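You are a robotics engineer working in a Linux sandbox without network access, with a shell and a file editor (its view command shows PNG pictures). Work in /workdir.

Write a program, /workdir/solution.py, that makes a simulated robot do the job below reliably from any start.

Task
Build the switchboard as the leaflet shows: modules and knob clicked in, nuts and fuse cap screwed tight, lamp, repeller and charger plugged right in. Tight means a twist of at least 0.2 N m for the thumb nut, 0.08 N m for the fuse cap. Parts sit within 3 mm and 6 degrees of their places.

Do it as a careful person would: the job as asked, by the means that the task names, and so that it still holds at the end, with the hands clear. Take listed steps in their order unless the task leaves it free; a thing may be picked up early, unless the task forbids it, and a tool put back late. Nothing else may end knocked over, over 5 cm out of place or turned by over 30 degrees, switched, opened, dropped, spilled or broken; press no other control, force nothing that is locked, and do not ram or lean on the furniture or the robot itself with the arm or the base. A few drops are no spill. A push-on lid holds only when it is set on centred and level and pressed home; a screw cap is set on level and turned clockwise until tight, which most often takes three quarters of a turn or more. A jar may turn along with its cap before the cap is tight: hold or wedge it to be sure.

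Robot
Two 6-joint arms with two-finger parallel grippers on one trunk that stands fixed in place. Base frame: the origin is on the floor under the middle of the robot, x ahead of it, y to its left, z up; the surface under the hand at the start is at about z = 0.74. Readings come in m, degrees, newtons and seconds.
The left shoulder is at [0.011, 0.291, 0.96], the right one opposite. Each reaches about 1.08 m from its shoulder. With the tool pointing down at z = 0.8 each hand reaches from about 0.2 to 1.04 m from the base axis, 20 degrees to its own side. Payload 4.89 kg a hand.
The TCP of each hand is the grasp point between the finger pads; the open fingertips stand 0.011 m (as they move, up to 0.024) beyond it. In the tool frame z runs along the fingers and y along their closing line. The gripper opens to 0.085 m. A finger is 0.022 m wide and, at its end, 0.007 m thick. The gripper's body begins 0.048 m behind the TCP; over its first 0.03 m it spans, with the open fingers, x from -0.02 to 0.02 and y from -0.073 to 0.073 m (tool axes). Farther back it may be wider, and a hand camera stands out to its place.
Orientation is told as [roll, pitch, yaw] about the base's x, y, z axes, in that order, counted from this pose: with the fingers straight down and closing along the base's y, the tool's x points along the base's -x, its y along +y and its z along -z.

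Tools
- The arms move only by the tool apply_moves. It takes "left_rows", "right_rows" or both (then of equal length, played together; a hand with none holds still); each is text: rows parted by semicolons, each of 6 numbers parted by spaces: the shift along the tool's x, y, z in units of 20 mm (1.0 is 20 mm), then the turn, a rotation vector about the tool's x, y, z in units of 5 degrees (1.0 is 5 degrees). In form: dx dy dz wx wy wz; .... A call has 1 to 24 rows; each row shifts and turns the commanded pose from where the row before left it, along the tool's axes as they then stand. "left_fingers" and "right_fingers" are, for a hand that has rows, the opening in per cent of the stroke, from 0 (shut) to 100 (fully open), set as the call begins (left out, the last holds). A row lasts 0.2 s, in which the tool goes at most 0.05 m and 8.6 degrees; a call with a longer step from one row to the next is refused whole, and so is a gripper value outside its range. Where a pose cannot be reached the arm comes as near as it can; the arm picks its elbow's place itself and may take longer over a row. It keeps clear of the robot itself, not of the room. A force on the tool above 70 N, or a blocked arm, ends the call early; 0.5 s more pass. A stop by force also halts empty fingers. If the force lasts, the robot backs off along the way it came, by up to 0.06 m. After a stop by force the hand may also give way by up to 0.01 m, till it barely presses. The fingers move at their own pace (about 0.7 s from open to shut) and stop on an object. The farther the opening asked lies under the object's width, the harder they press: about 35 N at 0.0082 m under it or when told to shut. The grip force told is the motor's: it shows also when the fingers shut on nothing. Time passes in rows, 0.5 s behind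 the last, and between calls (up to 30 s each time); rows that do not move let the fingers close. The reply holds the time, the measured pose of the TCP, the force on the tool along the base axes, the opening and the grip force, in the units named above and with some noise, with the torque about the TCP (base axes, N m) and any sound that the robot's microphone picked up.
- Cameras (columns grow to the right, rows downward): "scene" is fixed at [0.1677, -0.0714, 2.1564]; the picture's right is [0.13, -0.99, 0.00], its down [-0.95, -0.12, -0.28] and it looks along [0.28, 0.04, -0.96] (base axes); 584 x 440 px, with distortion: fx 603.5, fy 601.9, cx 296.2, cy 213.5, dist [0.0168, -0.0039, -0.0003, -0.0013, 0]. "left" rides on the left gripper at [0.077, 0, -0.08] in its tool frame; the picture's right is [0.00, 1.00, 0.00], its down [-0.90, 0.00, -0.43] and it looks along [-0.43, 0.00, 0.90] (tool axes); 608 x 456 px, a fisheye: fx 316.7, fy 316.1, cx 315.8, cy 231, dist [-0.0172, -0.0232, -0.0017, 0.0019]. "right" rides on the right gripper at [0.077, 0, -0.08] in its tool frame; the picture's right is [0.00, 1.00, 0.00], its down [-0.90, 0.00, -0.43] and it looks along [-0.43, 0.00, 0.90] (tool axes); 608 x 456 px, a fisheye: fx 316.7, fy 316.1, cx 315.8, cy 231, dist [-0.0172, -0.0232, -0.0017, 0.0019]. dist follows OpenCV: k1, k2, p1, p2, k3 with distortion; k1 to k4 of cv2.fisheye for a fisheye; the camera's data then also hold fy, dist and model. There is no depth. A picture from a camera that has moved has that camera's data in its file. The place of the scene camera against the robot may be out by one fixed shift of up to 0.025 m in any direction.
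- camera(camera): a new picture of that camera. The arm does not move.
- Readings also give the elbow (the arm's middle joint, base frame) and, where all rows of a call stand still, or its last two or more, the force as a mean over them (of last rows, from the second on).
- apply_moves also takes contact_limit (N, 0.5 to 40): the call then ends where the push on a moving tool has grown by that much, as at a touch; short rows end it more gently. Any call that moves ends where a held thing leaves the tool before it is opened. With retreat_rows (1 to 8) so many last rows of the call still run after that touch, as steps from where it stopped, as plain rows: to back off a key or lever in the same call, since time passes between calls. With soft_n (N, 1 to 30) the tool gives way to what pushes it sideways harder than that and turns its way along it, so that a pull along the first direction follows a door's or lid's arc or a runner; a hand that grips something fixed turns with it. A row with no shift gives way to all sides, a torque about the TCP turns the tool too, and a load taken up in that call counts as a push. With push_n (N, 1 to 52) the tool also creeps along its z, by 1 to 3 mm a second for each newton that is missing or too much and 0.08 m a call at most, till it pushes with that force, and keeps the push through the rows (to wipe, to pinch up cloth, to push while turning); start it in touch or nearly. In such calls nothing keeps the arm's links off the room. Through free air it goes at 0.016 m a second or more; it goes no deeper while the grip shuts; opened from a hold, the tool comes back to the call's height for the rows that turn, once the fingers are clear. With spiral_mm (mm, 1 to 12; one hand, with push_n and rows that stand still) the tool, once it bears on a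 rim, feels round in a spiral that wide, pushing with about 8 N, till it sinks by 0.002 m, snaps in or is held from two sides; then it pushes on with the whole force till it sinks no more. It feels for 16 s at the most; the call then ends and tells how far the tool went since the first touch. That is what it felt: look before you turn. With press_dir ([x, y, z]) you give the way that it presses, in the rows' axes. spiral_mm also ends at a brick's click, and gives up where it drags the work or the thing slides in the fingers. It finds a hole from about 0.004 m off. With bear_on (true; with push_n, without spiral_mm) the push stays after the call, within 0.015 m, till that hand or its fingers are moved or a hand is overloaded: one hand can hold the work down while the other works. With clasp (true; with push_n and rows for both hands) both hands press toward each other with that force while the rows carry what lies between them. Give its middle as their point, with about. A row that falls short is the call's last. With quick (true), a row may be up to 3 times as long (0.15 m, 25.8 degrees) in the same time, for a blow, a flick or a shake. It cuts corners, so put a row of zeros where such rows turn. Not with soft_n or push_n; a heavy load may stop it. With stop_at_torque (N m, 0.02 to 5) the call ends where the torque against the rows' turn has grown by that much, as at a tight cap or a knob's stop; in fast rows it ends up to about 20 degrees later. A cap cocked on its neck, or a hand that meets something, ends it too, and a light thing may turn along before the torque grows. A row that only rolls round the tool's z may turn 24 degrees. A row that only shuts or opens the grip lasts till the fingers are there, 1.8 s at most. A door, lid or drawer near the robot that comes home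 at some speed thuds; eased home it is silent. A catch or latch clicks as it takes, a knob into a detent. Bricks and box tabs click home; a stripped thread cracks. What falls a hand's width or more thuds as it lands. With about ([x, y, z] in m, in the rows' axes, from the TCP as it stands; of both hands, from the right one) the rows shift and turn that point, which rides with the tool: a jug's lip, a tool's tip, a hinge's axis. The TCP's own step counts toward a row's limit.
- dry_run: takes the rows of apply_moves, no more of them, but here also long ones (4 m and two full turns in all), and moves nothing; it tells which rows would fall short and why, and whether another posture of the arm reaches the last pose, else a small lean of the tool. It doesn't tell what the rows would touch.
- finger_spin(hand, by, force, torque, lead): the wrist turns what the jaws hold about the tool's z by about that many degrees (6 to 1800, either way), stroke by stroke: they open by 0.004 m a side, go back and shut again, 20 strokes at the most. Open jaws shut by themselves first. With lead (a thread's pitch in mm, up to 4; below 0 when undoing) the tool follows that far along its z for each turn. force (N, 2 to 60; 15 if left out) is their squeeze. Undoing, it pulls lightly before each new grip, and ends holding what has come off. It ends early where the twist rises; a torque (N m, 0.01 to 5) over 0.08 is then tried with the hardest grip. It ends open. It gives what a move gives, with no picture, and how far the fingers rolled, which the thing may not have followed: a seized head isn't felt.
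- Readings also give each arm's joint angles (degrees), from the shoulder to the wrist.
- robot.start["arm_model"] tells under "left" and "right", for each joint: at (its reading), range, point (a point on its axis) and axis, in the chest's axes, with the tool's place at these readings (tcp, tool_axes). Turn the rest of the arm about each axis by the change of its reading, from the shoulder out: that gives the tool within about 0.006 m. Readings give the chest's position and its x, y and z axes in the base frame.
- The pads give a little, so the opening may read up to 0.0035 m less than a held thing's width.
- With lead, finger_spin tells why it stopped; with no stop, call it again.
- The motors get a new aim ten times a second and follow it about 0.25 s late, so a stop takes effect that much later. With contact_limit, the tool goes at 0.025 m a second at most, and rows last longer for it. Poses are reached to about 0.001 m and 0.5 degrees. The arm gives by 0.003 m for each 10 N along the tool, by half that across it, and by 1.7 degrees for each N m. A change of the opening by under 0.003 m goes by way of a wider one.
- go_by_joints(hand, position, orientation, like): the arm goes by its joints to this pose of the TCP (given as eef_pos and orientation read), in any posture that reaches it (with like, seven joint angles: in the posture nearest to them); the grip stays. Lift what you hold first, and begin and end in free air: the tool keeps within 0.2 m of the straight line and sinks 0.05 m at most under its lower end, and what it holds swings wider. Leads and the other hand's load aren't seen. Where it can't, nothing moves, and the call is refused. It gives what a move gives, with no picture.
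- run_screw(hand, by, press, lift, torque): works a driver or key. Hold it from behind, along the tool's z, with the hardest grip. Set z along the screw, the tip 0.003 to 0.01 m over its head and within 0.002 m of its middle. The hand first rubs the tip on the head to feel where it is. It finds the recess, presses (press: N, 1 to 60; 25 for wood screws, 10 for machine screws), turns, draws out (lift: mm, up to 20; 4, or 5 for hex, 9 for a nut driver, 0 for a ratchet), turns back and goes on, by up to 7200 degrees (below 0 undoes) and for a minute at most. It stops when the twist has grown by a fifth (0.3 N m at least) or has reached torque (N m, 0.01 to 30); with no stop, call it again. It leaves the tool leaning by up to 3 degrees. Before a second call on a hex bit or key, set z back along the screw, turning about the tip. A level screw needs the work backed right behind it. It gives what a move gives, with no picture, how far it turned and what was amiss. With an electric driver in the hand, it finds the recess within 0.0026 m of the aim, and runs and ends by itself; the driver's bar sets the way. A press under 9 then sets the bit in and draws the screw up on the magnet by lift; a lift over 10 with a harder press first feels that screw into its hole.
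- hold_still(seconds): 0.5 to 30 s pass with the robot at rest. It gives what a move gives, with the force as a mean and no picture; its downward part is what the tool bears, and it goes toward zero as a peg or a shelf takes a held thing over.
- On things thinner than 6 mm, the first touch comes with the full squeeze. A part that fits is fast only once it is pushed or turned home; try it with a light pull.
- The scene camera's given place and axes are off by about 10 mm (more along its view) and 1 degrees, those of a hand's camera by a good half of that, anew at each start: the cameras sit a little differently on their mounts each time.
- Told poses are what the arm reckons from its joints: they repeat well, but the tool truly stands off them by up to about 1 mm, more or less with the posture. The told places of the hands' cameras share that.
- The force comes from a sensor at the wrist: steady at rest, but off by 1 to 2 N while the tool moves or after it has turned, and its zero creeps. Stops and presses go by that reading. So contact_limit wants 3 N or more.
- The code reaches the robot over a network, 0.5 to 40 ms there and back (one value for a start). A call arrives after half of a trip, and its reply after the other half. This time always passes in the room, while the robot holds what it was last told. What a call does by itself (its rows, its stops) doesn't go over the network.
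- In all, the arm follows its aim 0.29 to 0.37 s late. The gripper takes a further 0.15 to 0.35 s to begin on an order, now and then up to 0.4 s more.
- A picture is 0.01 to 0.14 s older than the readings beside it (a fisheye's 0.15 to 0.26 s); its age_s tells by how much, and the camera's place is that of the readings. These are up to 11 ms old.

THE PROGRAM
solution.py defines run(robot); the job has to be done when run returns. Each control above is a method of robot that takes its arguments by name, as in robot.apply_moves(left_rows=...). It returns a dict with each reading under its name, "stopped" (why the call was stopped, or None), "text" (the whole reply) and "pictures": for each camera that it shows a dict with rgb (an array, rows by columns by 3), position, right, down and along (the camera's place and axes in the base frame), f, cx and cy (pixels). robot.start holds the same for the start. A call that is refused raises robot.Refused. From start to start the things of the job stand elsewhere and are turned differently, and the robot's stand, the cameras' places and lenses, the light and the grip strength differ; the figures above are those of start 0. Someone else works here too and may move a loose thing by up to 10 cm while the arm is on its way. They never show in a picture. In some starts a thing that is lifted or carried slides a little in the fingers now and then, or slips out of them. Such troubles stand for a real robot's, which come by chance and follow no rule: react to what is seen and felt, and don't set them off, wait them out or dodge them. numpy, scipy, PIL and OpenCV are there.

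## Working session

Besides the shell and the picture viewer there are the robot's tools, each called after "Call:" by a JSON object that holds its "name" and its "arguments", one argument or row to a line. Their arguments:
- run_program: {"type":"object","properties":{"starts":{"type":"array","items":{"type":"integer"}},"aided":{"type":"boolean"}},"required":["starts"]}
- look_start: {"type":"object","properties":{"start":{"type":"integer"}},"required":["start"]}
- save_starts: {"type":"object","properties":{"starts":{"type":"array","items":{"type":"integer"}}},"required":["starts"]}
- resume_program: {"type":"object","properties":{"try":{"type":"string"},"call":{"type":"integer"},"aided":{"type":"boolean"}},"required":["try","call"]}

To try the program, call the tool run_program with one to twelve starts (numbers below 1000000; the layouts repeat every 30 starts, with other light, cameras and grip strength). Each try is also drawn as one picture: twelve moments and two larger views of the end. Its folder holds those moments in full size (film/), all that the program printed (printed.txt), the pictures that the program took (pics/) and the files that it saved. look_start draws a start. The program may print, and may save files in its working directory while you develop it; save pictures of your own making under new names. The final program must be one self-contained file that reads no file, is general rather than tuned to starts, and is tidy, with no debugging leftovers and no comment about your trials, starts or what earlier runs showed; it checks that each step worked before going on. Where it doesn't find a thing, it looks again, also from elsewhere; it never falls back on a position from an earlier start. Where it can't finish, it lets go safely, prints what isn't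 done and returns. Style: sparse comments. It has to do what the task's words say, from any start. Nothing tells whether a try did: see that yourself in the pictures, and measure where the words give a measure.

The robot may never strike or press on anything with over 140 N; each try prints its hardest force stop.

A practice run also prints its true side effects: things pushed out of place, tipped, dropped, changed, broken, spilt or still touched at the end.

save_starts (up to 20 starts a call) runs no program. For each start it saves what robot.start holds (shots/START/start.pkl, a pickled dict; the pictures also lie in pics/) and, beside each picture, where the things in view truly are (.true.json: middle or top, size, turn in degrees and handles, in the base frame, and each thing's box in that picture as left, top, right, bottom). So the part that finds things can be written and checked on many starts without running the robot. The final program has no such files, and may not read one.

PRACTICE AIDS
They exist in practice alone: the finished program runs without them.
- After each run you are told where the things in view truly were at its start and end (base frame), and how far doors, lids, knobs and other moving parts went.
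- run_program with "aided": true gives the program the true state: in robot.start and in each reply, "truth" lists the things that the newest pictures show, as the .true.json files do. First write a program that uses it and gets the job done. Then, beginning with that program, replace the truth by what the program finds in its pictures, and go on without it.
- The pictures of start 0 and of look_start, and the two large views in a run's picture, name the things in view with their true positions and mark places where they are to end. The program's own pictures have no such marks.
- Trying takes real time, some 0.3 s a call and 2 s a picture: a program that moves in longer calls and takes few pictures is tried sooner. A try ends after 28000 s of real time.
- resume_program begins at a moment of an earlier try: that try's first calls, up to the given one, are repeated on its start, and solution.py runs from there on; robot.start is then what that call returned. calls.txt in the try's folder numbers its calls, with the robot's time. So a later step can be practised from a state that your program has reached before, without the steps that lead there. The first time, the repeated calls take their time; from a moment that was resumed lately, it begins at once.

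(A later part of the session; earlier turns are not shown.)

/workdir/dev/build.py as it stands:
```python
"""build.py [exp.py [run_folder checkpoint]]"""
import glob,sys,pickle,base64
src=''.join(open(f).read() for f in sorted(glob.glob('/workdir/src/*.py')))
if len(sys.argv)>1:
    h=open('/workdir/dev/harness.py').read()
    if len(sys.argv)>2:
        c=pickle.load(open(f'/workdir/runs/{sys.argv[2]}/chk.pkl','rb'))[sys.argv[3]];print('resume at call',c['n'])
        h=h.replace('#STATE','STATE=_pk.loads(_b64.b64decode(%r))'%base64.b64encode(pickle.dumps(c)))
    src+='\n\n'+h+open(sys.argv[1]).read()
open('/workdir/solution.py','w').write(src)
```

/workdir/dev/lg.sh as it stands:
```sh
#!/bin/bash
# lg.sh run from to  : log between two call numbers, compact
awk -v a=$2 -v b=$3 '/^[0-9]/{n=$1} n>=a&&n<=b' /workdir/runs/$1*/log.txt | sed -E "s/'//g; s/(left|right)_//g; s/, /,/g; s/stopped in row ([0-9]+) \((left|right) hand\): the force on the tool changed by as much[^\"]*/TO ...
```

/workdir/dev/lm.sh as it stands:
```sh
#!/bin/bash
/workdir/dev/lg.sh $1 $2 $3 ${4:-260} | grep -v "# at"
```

View /workdir/view/a.png

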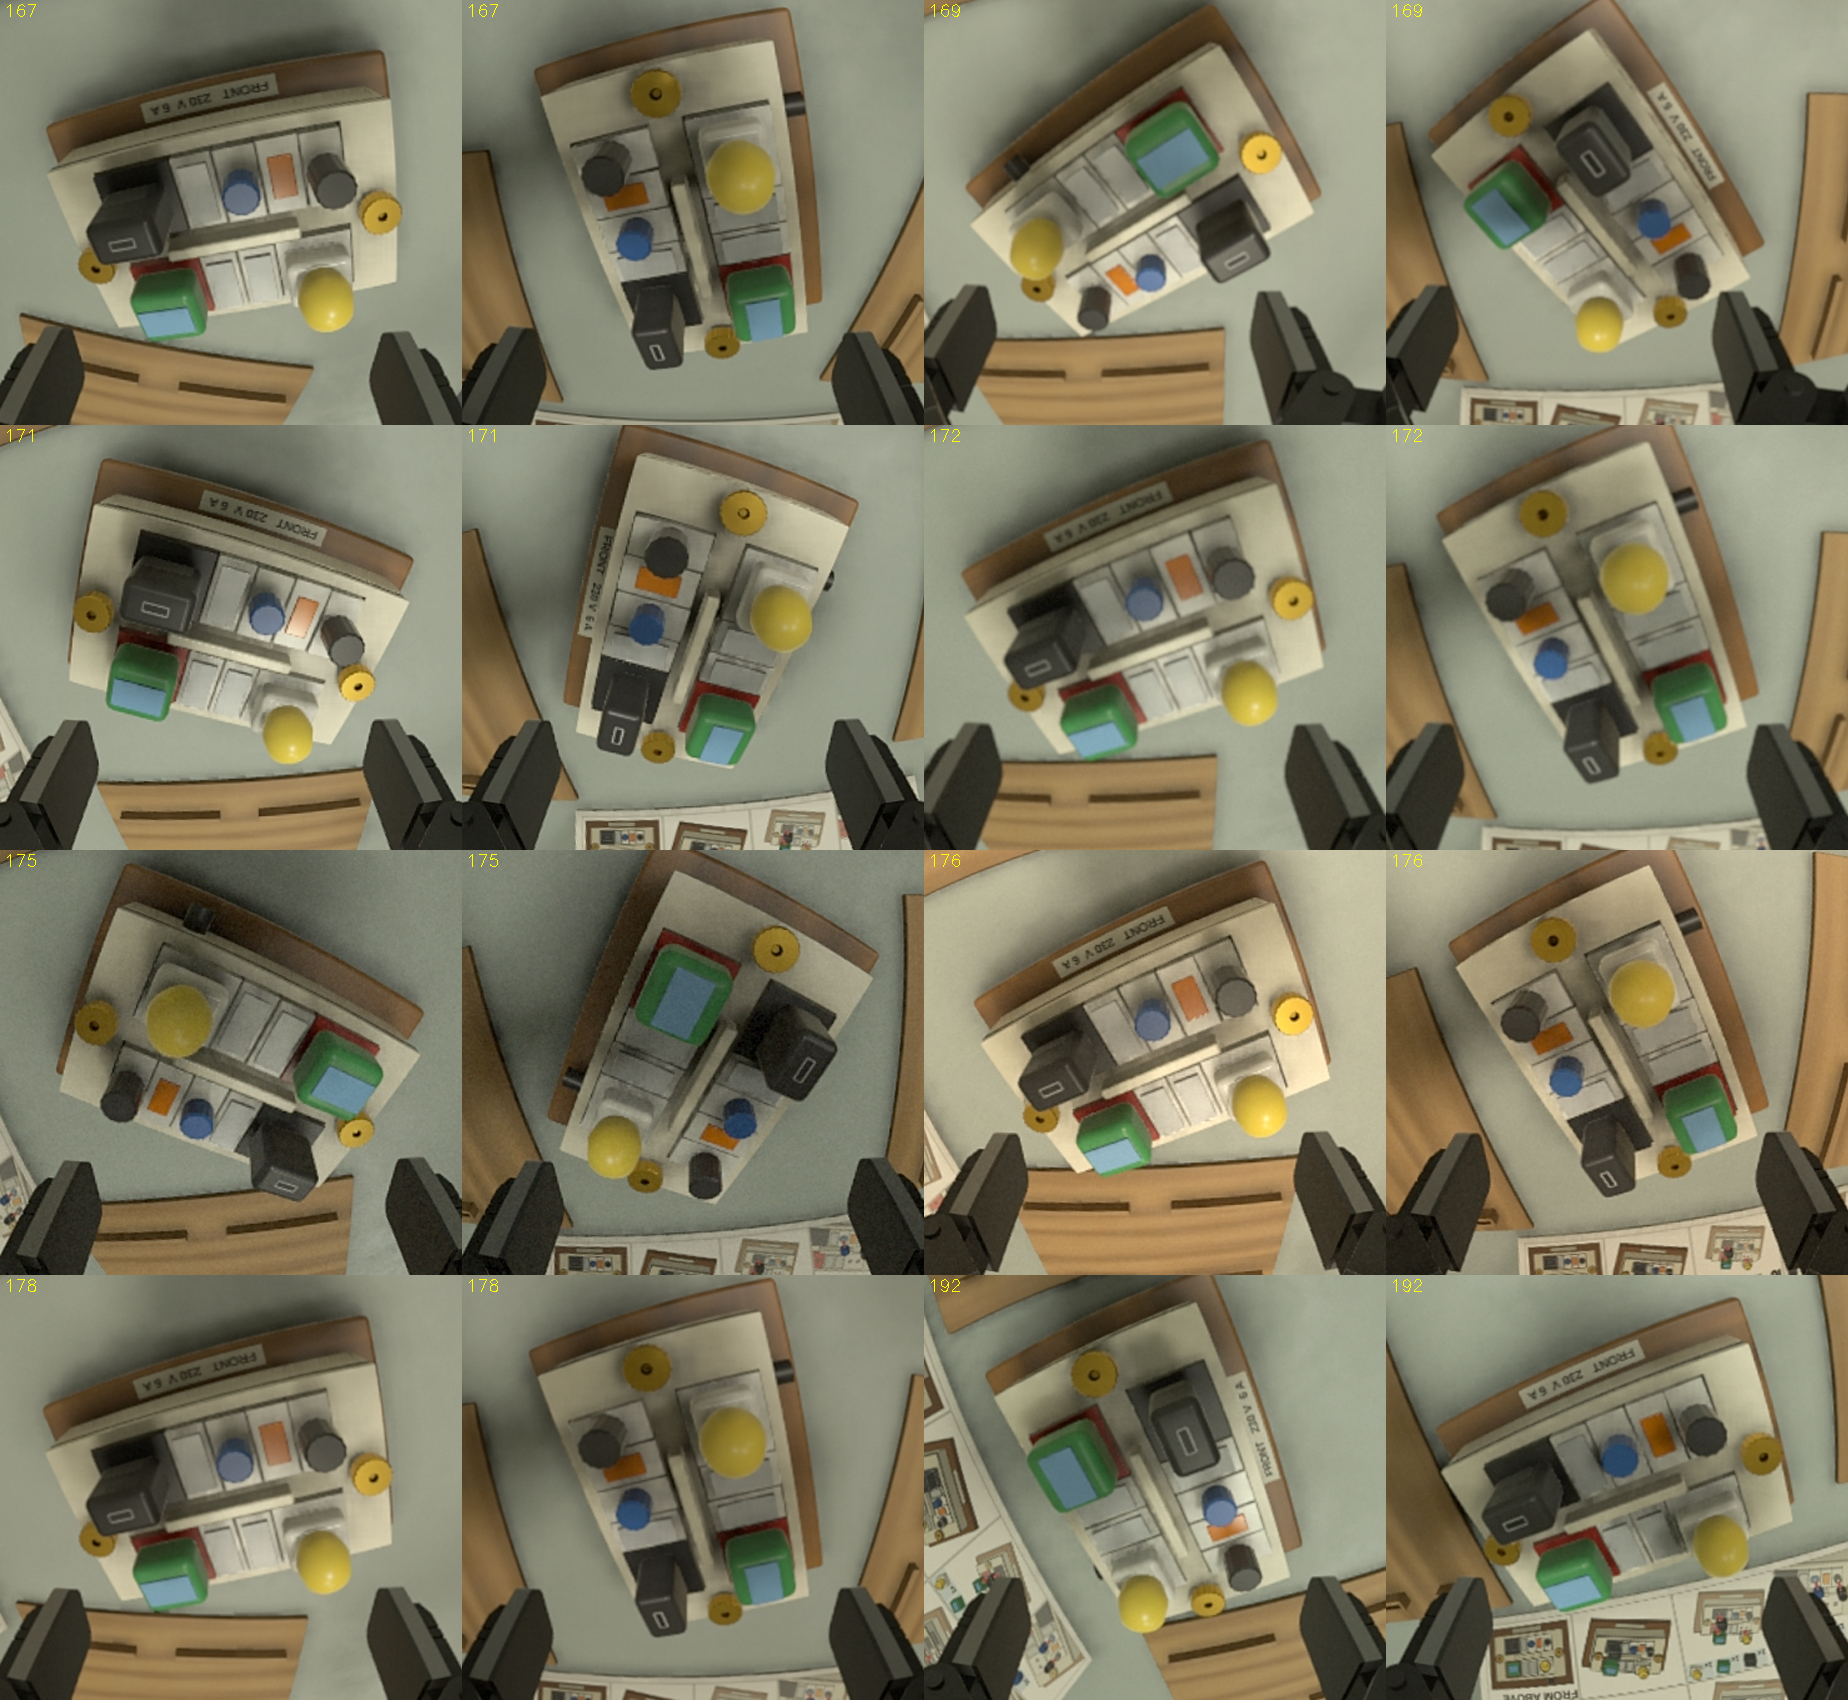

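```bash
cd /workdir; dev/lm.sh 045_start167 385 430 220
```

```text
385 t917 r {contact_limit: 6,rows: 2} p[ 522.8 -225. 778.6] o[0.1,-0.1,57.4] F[0.6,-0.8,0.4] M[0.12,0.08,0.01] w36.8 g0.1 
386 t919 r {fingers: 0.0,rows: 3} p[ 522.8 -224.9 778.6] o[0.1,-0.1,57.4] F[0.4,-0.3,1.0] M[0.08,0.08,0.0] w26.0 g27.1 
387 t920 r {rows: 4} p[ 522.6 -224.9 808.6] o[0.1,-0.1,57.4] F[0.1,-0.4,-1.4] M[0.06,0.02,-0.02] w26.0 g26.9 
388 t924 r {rows: 16} p[609.6 54.9 856. ] o[0.1,-0.3,27.7] F[1.0,-0.5,2.2] M[0.04,0.13,-0.01] w26.0 g26.8 
389 pic 109
# fit check_hold [109] -0.2 0.1 -0.1 0.0 -0.1 -0.0 s0.69
# fit check_hold [109] -0.1 -0.0 0.5 0.1 -0.1 -0.0 s0.70
# fit check_hold [109] -0.5 0.0 -0.2 0.0 -2.0 0.0 s0.75
# fit sight_box [109] 0.1 0.0 -0.1 -0.0 0.0 -0.0 s0.65
# fit take_aim [109] 0.6 0.9 0.0 -0.0 -0.0 0.1 s0.73
390 t925 r {soft_n: 30,rows: 1} p[609.6 54.9 856. ] o[0.1,-0.3,27.7] F[-0.2,0.0,-0.6] M[0.01,-0.02,-0.01] w26.0 g26.5 
391 t926 r {soft_n: 30,rows: 3} p[610.4 55. 850.6] o[0.1,-0.3,27.7] F[0.6,0.2,0.0] M[-0.03,0.08,0.0] w26.0 g27.1 
392 t927 r {soft_n: 30,rows: 2} p[610.8 54. 849.4] o[0.2,0.2,27.2] F[-0.6,1.0,-0.5] M[-0.14,-0.07,-0.01] w26.0 g26.9 
393 t929 r {contact_limit: 4,rows: 7} p[610.6 54.8 843.1] o[0.2,0.2,27.2] F[0.1,-0.8,-0.9] M[0.11,0.03,0.0] w26.0 g26.5 ["TOUCH5"]
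394 t935 r {push_n: 8,spiral_mm: 4,rows: 5} p[610.2 53.5 841. ] o[0.6,-0.4,27.2] F[0.6,-0.9,0.4] M[0.09,0.09,0.0] w26.0 g26.4 [went: [-0.0005,-0.0011,-0.0003],stopped in row 5 (right hand): it sank and bears again,or is 
# insert True -0.2 -1.0 5.1 0.6 0.0 -0.2
395 t936 r {push_n: 8,rows: 5} p[610.2 53.8 840.9] o[0.5,-0.5,27.2] F[-1.0,-1.7,8.4] M[0.03,0.1,-0.01] w26.0 g26.9 
396 t941 r {push_n: 5,rows: 19} p[610.4 53.7 840.5] o[0.1,0.6,-92.9] F[4.0,1.8,4.3] M[-0.34,0.46,-0.02] w26.0 g27.4 
397 t942 r {soft_n: 30,rows: 1} p[610.4 53.7 840.5] o[0.1,0.6,-92.9] F[-0.5,0.0,-2.9] M[-0.02,-0.06,-0.01] w26.0 g26.8 
398 t1002 r finger_spin {by: 800,force: 15,torque: 0.08,lead: 1} p[610.3 53.9 838.7] o[1.1,0.0,6.9] F[-2.8,-2.2,-6.4] M[0.38,-0.32,0.01] w39.6 g0.0 [fingers rolled: 800.0,strokes: 6]
399 t1002 r {rows: 1} p[610.5 53.7 837.6] o[0.5,-0.1,6.9] F[-3.1,-1.9,-6.0] M[0.33,-0.38,0.02] w39.6 g0.0 
400 t1055 r finger_spin {by: 800,force: 15,torque: 0.08,lead: 1} p[610. 53.7 836.4] o[0.6,0.0,-72.9] F[-0.3,-0.6,-0.8] M[0.1,-0.05,0.0] w38.4 g0.1 [fingers rolled: 800.0,strokes: 6]
401 t1056 r {rows: 1} p[610.1 53.6 837.5] o[0.1,0.0,-72.9] F[0.1,-1.1,-0.7] M[0.18,0.01,0.01] w38.4 g0.1 
402 t1102 r finger_spin {by: 800,force: 15,torque: 0.08,lead: 1} p[610.5 54.5 837. ] o[0.5,-0.2,63.1] F[-4.6,-3.3,-9.6] M[0.57,-0.55,0.01] w38.4 g0.0 [fingers rolled: 460.0,strokes: 5,stopped: the twist at the wrist rose
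403 t1103 r {rows: 1} p[610.4 54.7 838.2] o[0.1,0.1,63.1] F[-4.6,-4.2,-10.2] M[0.69,-0.54,0.02] w38.4 g0.0 
404 t1117 r finger_spin {by: 45,force: 40,torque: 0.32,lead: 1} p[610.5 54.6 838.3] o[0.1,0.1,32.9] F[-3.4,-2.8,-8.3] M[0.48,-0.41,0.01] w38.4 g0.1 [fingers rolled: 17.0,strokes: 2,stopped: the twist at the wrist rose to
405 t1118 r {rows: 1} p[610.5 54.6 838.3] o[0.0,0.1,32.9] F[-3.2,-3.1,-8.4] M[0.52,-0.37,0.0] w38.4 g0.1 
406 t1119 r {fingers: 45.02,rows: 3} p[610.5 54.6 838.2] o[0.1,0.1,32.9] F[-3.2,-3.0,-8.4] M[0.5,-0.37,0.01] w38.4 g0.1 
407 t1120 r {soft_n: 30,rows: 1} p[610.5 54.6 838.3] o[0.0,0.1,32.9] F[0.0,0.2,0.0] M[-0.03,0.0,0.01] w38.4 g0.0 
408 t1122 r {rows: 7} p[610.6 54.4 893.2] o[0.0,0.1,32.9] F[-0.2,0.2,0.2] M[-0.02,-0.02,-0.01] w38.4 g0.1 
409 pic 110
# fit sight_box [110] -0.3 -0.8 -0.2 -0.0 0.0 -0.2 s0.70
# refine sits thumb nut [110] 0.4 -0.1 -0.2 -2.0 -4.8 0.1 s0.65 l0.78
# EVENT does not sit thumb nut
410 t1125 r {fingers: 100.0,rows: 11} p[608.4 27.8 928.5] o[-0.3,-4.4,85.7] F[-2.1,-1.2,-2.5] M[0.21,-0.25,-0.01] w85.2 g0.0 
411 pic 111
412 t1129 r {fingers: 100.0,rows: 16} p[584.3 55.9 928.8] o[0.1,-4.2,-4.1] F[0.9,1.2,3.3] M[-0.19,0.13,-0.01] w85.2 g0.1 
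413 pic 112
# fit sight_box [111,112] -0.0 0.3 0.3 0.0 0.0 0.0 s0.76
# refine sits thumb nut [111,112] -0.0 -0.2 -0.3 -2.0 0.0 -0.2 s0.80 l0.80
# STEP 13 fuse
CHK s13 413
414 t1134 r {fingers: 100.0,rows: 16} p[521.6 -17.5 937.2] o[-0.1,-4.5,89.4] F[-2.6,-0.5,-3.4] M[0.12,-0.31,-0.02] w85.2 g0.1 
415 pic 113
416 t1137 r {fingers: 100.0,rows: 16} p[470.2 35. 937.4] o[0.0,-4.5,-0.6] F[0.1,0.7,2.6] M[-0.13,0.01,-0.01] w85.2 g0.2 
417 pic 114
# fit sight_box [113,114] -0.1 -0.3 -0.0 0.0 0.0 0.0 s0.74
418 t1142 r {fingers: 100.0,rows: 16} p[ 489.5 -399.7 844.1] o[0.0,10.4,46.7] F[-0.7,-1.0,-1.3] M[0.15,-0.05,0.0] w85.2 g0.1 
419 pic 115
420 t1146 r {fingers: 100.0,rows: 17} p[ 472.3 -399.6 843.7] o[-0.1,-4.7,-43.1] F[2.5,2.5,5.3] M[-0.34,0.35,-0.05] w85.2 g0.0 
421 pic 116
# refine study fuse [115,116] -0.1 0.0 -0.0 0.0 0.0 0.7 s0.80 l0.77
# refine study fuse [115,116] 0.0 0.4 -0.1 0.2 0.3 0.7 s0.80 l0.77
# study fuse 480.6 -407.6 740.0 -0.0 0.0 12.3
# plan (cost 0.02 lean 0 w6.3 slack 6/3,0.0 0.0 40.3 180.0 0.0 180.0,470.9 -10.9 815.8 0.2 -0.1 42.3)
422 t1151 r {fingers: 21.45,rows: 13} p[ 480.4 -407. 815.3] o[0.1,0.1,12.2] F[0.4,0.5,1.7] M[-0.08,0.04,0.01] w18.4 g0.1 
423 pic 117
# refine grip fuse [117] -0.2 -0.1 0.3 -0.0 0.3 -0.6 s0.71 l0.63
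# refine grip fuse [115,116,117,117] -0.4 -0.1 0.7 -0.2 0.3 1.6 s0.75 l0.71
424 t1152 r {soft_n: 30,rows: 1} p[ 480.3 -407. 815.3] o[0.1,0.1,12.2] F[0.0,-0.1,0.1] M[0.01,0.0,0.01] w18.4 g0.1 
425 t1153 r {soft_n: 30,rows: 3} p[ 480.8 -408.2 808.6] o[0.1,0.1,12.2] F[-0.3,0.8,-0.6] M[-0.12,-0.04,0.0] w18.4 g0.0 
426 t1154 r {soft_n: 30,rows: 2} p[ 479.4 -407.2 809.5] o[0.1,0.1,12.2] F[0.3,-0.3,-0.1] M[0.05,0.03,0.0] w18.4 g0.1 
427 t1156 r {contact_limit: 6,rows: 2} p[ 480.8 -408.3 780.6] o[0.1,0.1,12.2] F[-0.5,-0.5,0.4] M[0.07,-0.07,0.0] w18.4 g0.0 
428 t1157 r {fingers: 0.0,rows: 3} p[ 481. -408.4 780.7] o[0.0,-0.1,12.4] F[-0.4,-0.3,0.2] M[0.04,-0.06,0.0] w6.4 g25.6 
429 t1159 r {rows: 4} p[ 480.7 -408.2 810.9] o[0.0,-0.1,12.4] F[0.1,0.5,-0.5] M[-0.06,0.02,-0.02] w6.4 g26.0 
430 t1164 r {rows: 22} p[470.6 -10.3 872.4] o[0.2,-0.2,42.5] F[-2.2,-0.6,-1.6] M[0.11,-0.29,0.0] w6.4 g26.0 
```

```bash
cd /workdir && cat src/g_job.py
```

```text
# ---------------------------------------------------------------- the job

# The squeeze (N), the twist to ask for and the least that will do (N m).
TIGHTEN = {NUT: (40, 0.32, 0.23), CAP: (22, 0.16, 0.11)}
TOUCH, FEEL, HOME = 4, 8, 24  # N
# Heights over the seat (mm): from which a part slides in by itself, and under which it can't be on the rim.
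SLIDES_IN, SURELY_IN = {FUSE: 6}, {FUSE: 2.5, NUT: 4.5}


def entered(step, height):
    return height < SLIDES_IN.get(step.kind, 4 if step.kind.large else step.entry - 2) * MM


def begun(step, thing, place):
    turned = gap(thing.pose, place)[1] if thing.kind.period else thing.tilt
    off = (thing.pose - place)[:3, 3]
    return norm(off[:2]) < 2.5 * MM and turned < 8 and entered(step, off[2]) and off[2] < 8 * MM


class Job(Lookout):
    def __init__(self, robot):
        super().__init__(robot)
        self.done = {}

    def grip(self, arm, thing, plan, views):
        grasp, before = plan.grasp, thing.pose
        self.bench.tried.append(grasp)
        self.go(arm, up(before @ grasp.pose, 35), grasp.width + 2 * plan.slack)
        view, others = arm.look(), self.bench.but(thing)
        last = refine(copy.copy(thing), [view], others, (8, 5, 3), (3, 3, 0.5, 1, 1, 5))
        if last.support + max(last.likeness, 0) / 3 < 0.33 or norm(last.centre - thing.centre) > 4 * MM:
            raise Trouble(f'the {thing.kind.name} has moved')
        refine(thing, views + [view] * 2, others, (5, 3))
        thing.square_up(self.bench.the(BOX))
        posture = arm.posture(thing.pose @ grasp.pose)
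        if gap(before, thing.pose)[1] > 8 or not posture or self.bench.clearance(posture[1], others) < 0:
            thing.pose = shift(*thing.centre - apply(before, thing.shape.centre)) @ before
        T = thing.pose @ grasp.pose
        arm.settle(up(T, 28))
        arm.move(T, contact_limit=6)
        if gap(arm.tool, T)[0] > 3 * MM:
            raise Trouble('something is in the way of the fingers')
        arm.fingers(0)
        if abs(arm.width - grasp.width) > 4:
            raise Trouble(f'the fingers missed the {thing.kind.name}')
        off = inverse(arm.tool) @ T
        arm.held, arm.hold = thing, pose(rotation(rotvec(off) * EY), off[:3, 3] * (1, 0, 1)) @ inverse(grasp.pose)
        arm.taken_from = thing.pose

    def let_go(self, arm, slack):
        arm.held = None
        arm.fingers(arm.width + 2 * slack)
        arm.rest()
        arm.lift(55)

    def set_down(self, arm, place, slack):
        thing = arm.held
        arm.lift(30)
        self.go(arm, up(place, 40) @ inverse(arm.hold))
        arm.move(up(arm.aim, -47), 0.003, contact_limit=3.5)
        thing.pose = arm.tool @ arm.hold
        self.let_go(arm, slack)

    def check_hold(self, arm, view, trust):
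        """Measures how the part lies in the fingers: as it was taken, sunk a little, or slid any way."""
        thing, start = arm.held, arm.tool @ arm.hold
        firm = fit(thing.shape, start, [view], (0.4, 0.3, 0.1, 0.05, 0.1, 0.1), (8, 5, 3), axes=arm.tool)
        sunk = fit(thing.shape, start, [view], (0.1, 0.1, 5, 0.1, 0.1, 0.1), (14, 8, 5, 3))
        slid = fit(thing.shape, start, [view], (5, 0.3, 5, 0.05, 8, 0.1), (24, 14, 8, 5, 3), axes=arm.tool)
        (thing.pose, support), _ = max((firm, 0), (sunk, 0.025), (slid, trust), key=lambda f: f[0][1] - f[1])
        arm.hold = inverse(arm.tool) @ thing.pose
        if support < 0.3 and thing.kind is not FUSE:
            raise Trouble(f'the {thing.kind.name} lies askew in the fingers')

    def take_aim(self, arm, step, seat, trust):
        """Holds the part over its seat and looks at both. Gives the pose where it belongs."""
        bench, host = self.bench, self.bench.the(step.host)
        arm.lift(30)
        self.go(arm, up(bench.the(BOX).pose @ seat, step.entry + 12) @ inverse(arm.hold))
        view = arm.look()
        self.check_hold(arm, view, trust)
        self.sight_box([view], arm.held)
        local = inverse(host.seat) @ seat
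        mouth = host.shape.near(up(local, step.entry)[:3, 3], step.kind.shape.radius + 0.02)
        seen, _ = fit(mouth, host.pose, [view], (0.5, 0.5, 0.05, 0.01, 0.01, 0.1), (4, 3), bench.but(host))
        play = ((seen - host.pose) @ local)[:2, 3].clip(-0.7 * MM, 0.7 * MM)
        return shift(*play) @ host.pose @ local

    def insert(self, arm, step, place):
        """Lowers the part and feels it into its seat. Tells whether it has entered."""
        def height():
            return 0 if arm.clicked else (arm.tool @ arm.hold - place)[2, 3]

        arm.settle(up(place, step.entry + 5) @ inverse(arm.hold))
        arm.clicked = False
        arm.move(up(arm.aim, -step.entry - 9), 0.003, contact_limit=TOUCH)
        if height() > SURELY_IN.get(step.kind, 6) * MM:
            arm.press(FEEL, spiral_mm=4)
        guided = 'two sides' in (arm.reply['stopped'] or '')
        return entered(step, height() - guided * 1.5 * MM)

    def bring_in(self, arm, step, seat):
        thing = arm.held
        for trust in (0.1 if step.kind.large else 0.2, 0.1, 0.1):
            place = self.take_aim(arm, step, seat, trust)
            lowest = up(place, SLIDES_IN.get(step.kind, 0) + 2) @ inverse(arm.hold)
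            if not self.bench.ways(arm, lowest, round(arm.width), [1], self.bench.but(thing), -MM):
                raise Trouble(f'the {thing.kind.name} has slid too far in the fingers')
            if self.insert(arm, step, place):
                return
        raise Trouble(f'the {thing.kind.name} does not go in')

    def tighten(self, arm, kind, place):
        def spin(by, force, torque):
            twist = arm.spin(by, force, torque)
            arm.move(tool_at((*arm.tool[:2, 3], level), split_lean(arm.tool)[1]))
            return twist

        arm.held = None
        squeeze, ample, least = TIGHTEN[kind]
        level = up(place @ grasps(kind, True)[0].pose, 2)[2, 3]
        for _ in range(5):
            if spin(800, 15, 0.08) and any(spin(45, squeeze, torque) >= least for torque in (ample, ample, least)):
                return
        raise Trouble(f'the {kind.name} does not come tight')

    def prod(self, arm, thing):
        """Presses on top of a part with the shut fingertips, if they can get at it."""
        tips = Grasp(tool_at(thing.shape.corners[:, 2].max() * EZ), 0, 0, 0)
        turns = [thing.pose @ turn(EZ, yaw) for yaw in range(0, 360, 90)]
        _, place, slack = self.bench.best_place(arm, tips, turns, self.bench.but(thing))
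        if slack:
            arm.fingers(0)
            self.go(arm, up(place @ tips.pose, 25))
            arm.move(up(arm.aim, -30), 0.003, contact_limit=TOUCH)
            if gap(arm.tool, place @ tips.pose)[0] < 12 * MM:
                arm.press(HOME + 4)
            arm.lift(40)

    def clicks_owed(self, *parts):
        """How many catches, of the fitted parts and these, have not been heard to take, or have let go since."""
        return sum(t.kind in CLICKING for t in (*parts, *self.done.values())) - self.left.clicks - self.right.clicks

    def press_home(self, arm, thing):
        """Presses a part, then those round it, while clicks are owed. Tells whether the part itself is fast."""
        def loose():
            return thing.kind in CLICKING and not arm.clicked and self.clicks_owed(thing) > 0

        for part in sorted((thing, *self.done.values()), key=lambda t: norm(t.centre - thing.centre)):
            if part.kind in (*CLICKING, CAP) and self.clicks_owed(thing) > (part is not thing and loose()):
                self.prod(arm, part)
        return not loose()

    def sits(self, thing, seat, views):
        self.sight_box(views, thing)
        if thing.kind is FUSE:
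            return all(holds_fuse(self.bench.the(FUSE_MODULE), view) for view in views)
        due, others = Thing(thing.kind, self.bench.the(BOX).pose @ seat), self.bench.but(thing)
        seen = refine(copy.copy(due), views, others, (12, 8, 5, 3), (0.05, 0.05, 1, 1, 1, 1))
        if thing.kind is GRID:
            tell_from_twin(seen, views, others)
        off = (seen.centre - due.centre) / MM
        return seen.support > 0.3 and off[2] < 2.2 and norm(off) < 4 and gap(seen.pose, due.pose)[1] < 5

    def accept(self, arm, step, thing, seat):
        view = arm.look()
        if self.press_home(arm, thing) and (self.sits(thing, seat, [view])
                                            or self.sits(thing, seat, self.look_at(arm, thing.centre, 0.22))):
            thing.pose, thing.seat, self.done[step] = self.bench.the(BOX).pose @ seat, seat, thing
        return step in self.done

    def fuse_fell_in(self, arm, step):
        bench, case, seat = self.bench, self.bench.the(BOX), seat_of(step)
        fuse = Thing(FUSE, case.pose @ seat)
        if self.sits(fuse, seat, self.look_at(arm, case.centre, 0.27)):
            bench.things = [*bench.but(bench.the(FUSE)), fuse]
            fuse.seat, self.done[step] = seat, fuse
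        return step in self.done

    def fit_in(self, arm, step, plan):
        thing, case = arm.held, self.bench.the(BOX)
        seat = min(step.kind.alike(seat_of(step)), key=lambda T: gap(case.pose @ T, plan.place)[1])
        on_thread = step.kind in TIGHTEN and begun(step, thing, case.pose @ seat)
        if not on_thread:
            self.bring_in(arm, step, seat)
        if step.kind in TIGHTEN:
            if not on_thread or (thing.pose - case.pose @ seat)[2, 3] > 3 * MM:
                arm.press(FEEL)
                arm.press(5, turn_by=min(120, 165 - arm.roll))
                arm.rest()
            thing.pose = case.pose @ seat
            self.tighten(arm, step.kind, thing.pose)
        elif step.kind is not FUSE:
            arm.press(FEEL if step.kind.large else HOME)
        thing.pose = case.pose @ seat
        self.let_go(arm, plan.leaving_slack if arm.held else 0)
        if not self.accept(arm, step, thing, seat):
            raise Trouble(f'the {thing.kind.name} is not home in its seat')

    def attempt(self, arm, step):
        bench, case = self.bench, self.bench.the(BOX)
        if self.box_in_doubt:
            self.find_box(arm)
        if not self.noted:
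            self.note_box(arm)
        elif step.kind is FUSE and self.fuse_fell_in(arm, step):
            return
        else:
            self.search_box(arm, step)
        thing, views = self.locate(arm, step.kind)
        places = step.kind.alike(up(case.pose @ seat_of(step), SLIDES_IN.get(step.kind, 0)))
        if entered_seats := [s for s in step.kind.alike(seat_of(step)) if begun(step, thing, case.pose @ s)]:
            if step.kind not in TIGHTEN and self.accept(arm, step, thing, entered_seats[0]):
                return
            places = [thing.pose]
        if plan := bench.plan(arm, thing, places, True):
            self.grip(arm, thing, plan, views)
            self.fit_in(arm, step, plan)
        elif plan := not (entered_seats or step.kind.large) and bench.detour(arm, thing, places):
            self.grip(arm, thing, plan, views)
            self.set_down(arm, plan.place, plan.leaving_slack)
        else:
            bench.things.append(bench.things.pop(bench.things.index(thing)))
            self.make_room(arm, thing)

    def make_room(self, arm, thing):
        """Sets aside the nearest loose neighbour of a thing, or else the thing itself."""
        bench = self.bench
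        for other in sorted(bench.loose(), key=lambda t: norm(t.centre - thing.centre))[1:] + [thing]:
            if norm(other.centre - thing.centre) < 0.1 and not other.kind.large and (views := self.study(arm, other)):
                if plan := bench.aside(arm, other):
                    self.grip(arm, other, plan, views)
                    return self.set_down(arm, plan.place, plan.leaving_slack)
        raise Trouble(f'the {thing.kind.name} cannot be taken')

    def recover(self, arm):
        with contextlib.suppress(Trouble):
            if arm.held:
                self.set_down(arm, *self.bench.refuge(arm))
                return
        if arm.held:
            with contextlib.suppress(Trouble):
                arm.move(up(arm.tool, -150), 0.004, contact_limit=TOUCH)
                arm.held.pose = arm.tool @ arm.hold
        if arm.lost:
            self.bench.things.remove(arm.lost)
            self.doubts += [arm.tool[:3, 3], arm.taken_from[:3, 3]]
            arm.lost = None
        with contextlib.suppress(Trouble):
            self.let_go(arm, 3)

    def carry_out(self, arm, step):
        self.noted, self.bar, arm.clicked = None, GOOD_MATCH, False
        self.bench.tried, self.bench.bad_sides = [], []
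        for _ in range(14):
            trouble = f'the {step.kind.name} cannot be brought upright'
            try:
                self.attempt(arm, step)
            except (Trouble, self.robot.Refused) as error:
                trouble = error
                self.recover(arm)
            if step in self.done:
                return
        raise Trouble(trouble)

    def inspect(self):
        """Looks the board over, and counts as not done what has come out of its seat."""
        views = self.look_at(self.right, self.bench.the(COVER).centre, 0.25)
        for step, thing in list(self.done.items()):
            if step.kind in (NUT, KNOB, CAP, *PLUGS) and not self.sits(thing, thing.seat, views):
                self.done.pop(step).seat = None

    def work(self):
        to_do = [step for step in STEPS if step not in self.done]
        for arm, steps in itertools.groupby(to_do, lambda s: self.left if s.kind.large else self.right):
            for step in steps:
                self.carry_out(arm, step)
            if len(self.done) == len(STEPS):
                self.inspect()
            self.park(arm)

    def build(self):
        self.survey()
        for _ in range(2):
            self.work()


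def run(robot):
    job = Job(robot)
    try:
        job.build()
    except (Trouble, robot.Refused) as trouble:
        print(f'Stopped: {trouble}')
        for arm in (job.left, job.right):
            with contextlib.suppress(Trouble, robot.Refused):
                job.park(arm)
    left_over = [step.kind.name for step in STEPS if step not in job.done]
    print('Not fitted: ' + ', '.join(left_over) if left_over else 'All parts are fitted.')
    if job.clicks_owed() > 0:
        print(f'{job.clicks_owed()} of the fitted parts may not be clicked in.')
```

```bash
cd /workdir && python dev/build.py dev/e0.py && df -h . | tail -1 && du -sh runs
```

```text
/dev/vda        252G   15G   68G  18% /
13G	runs
```

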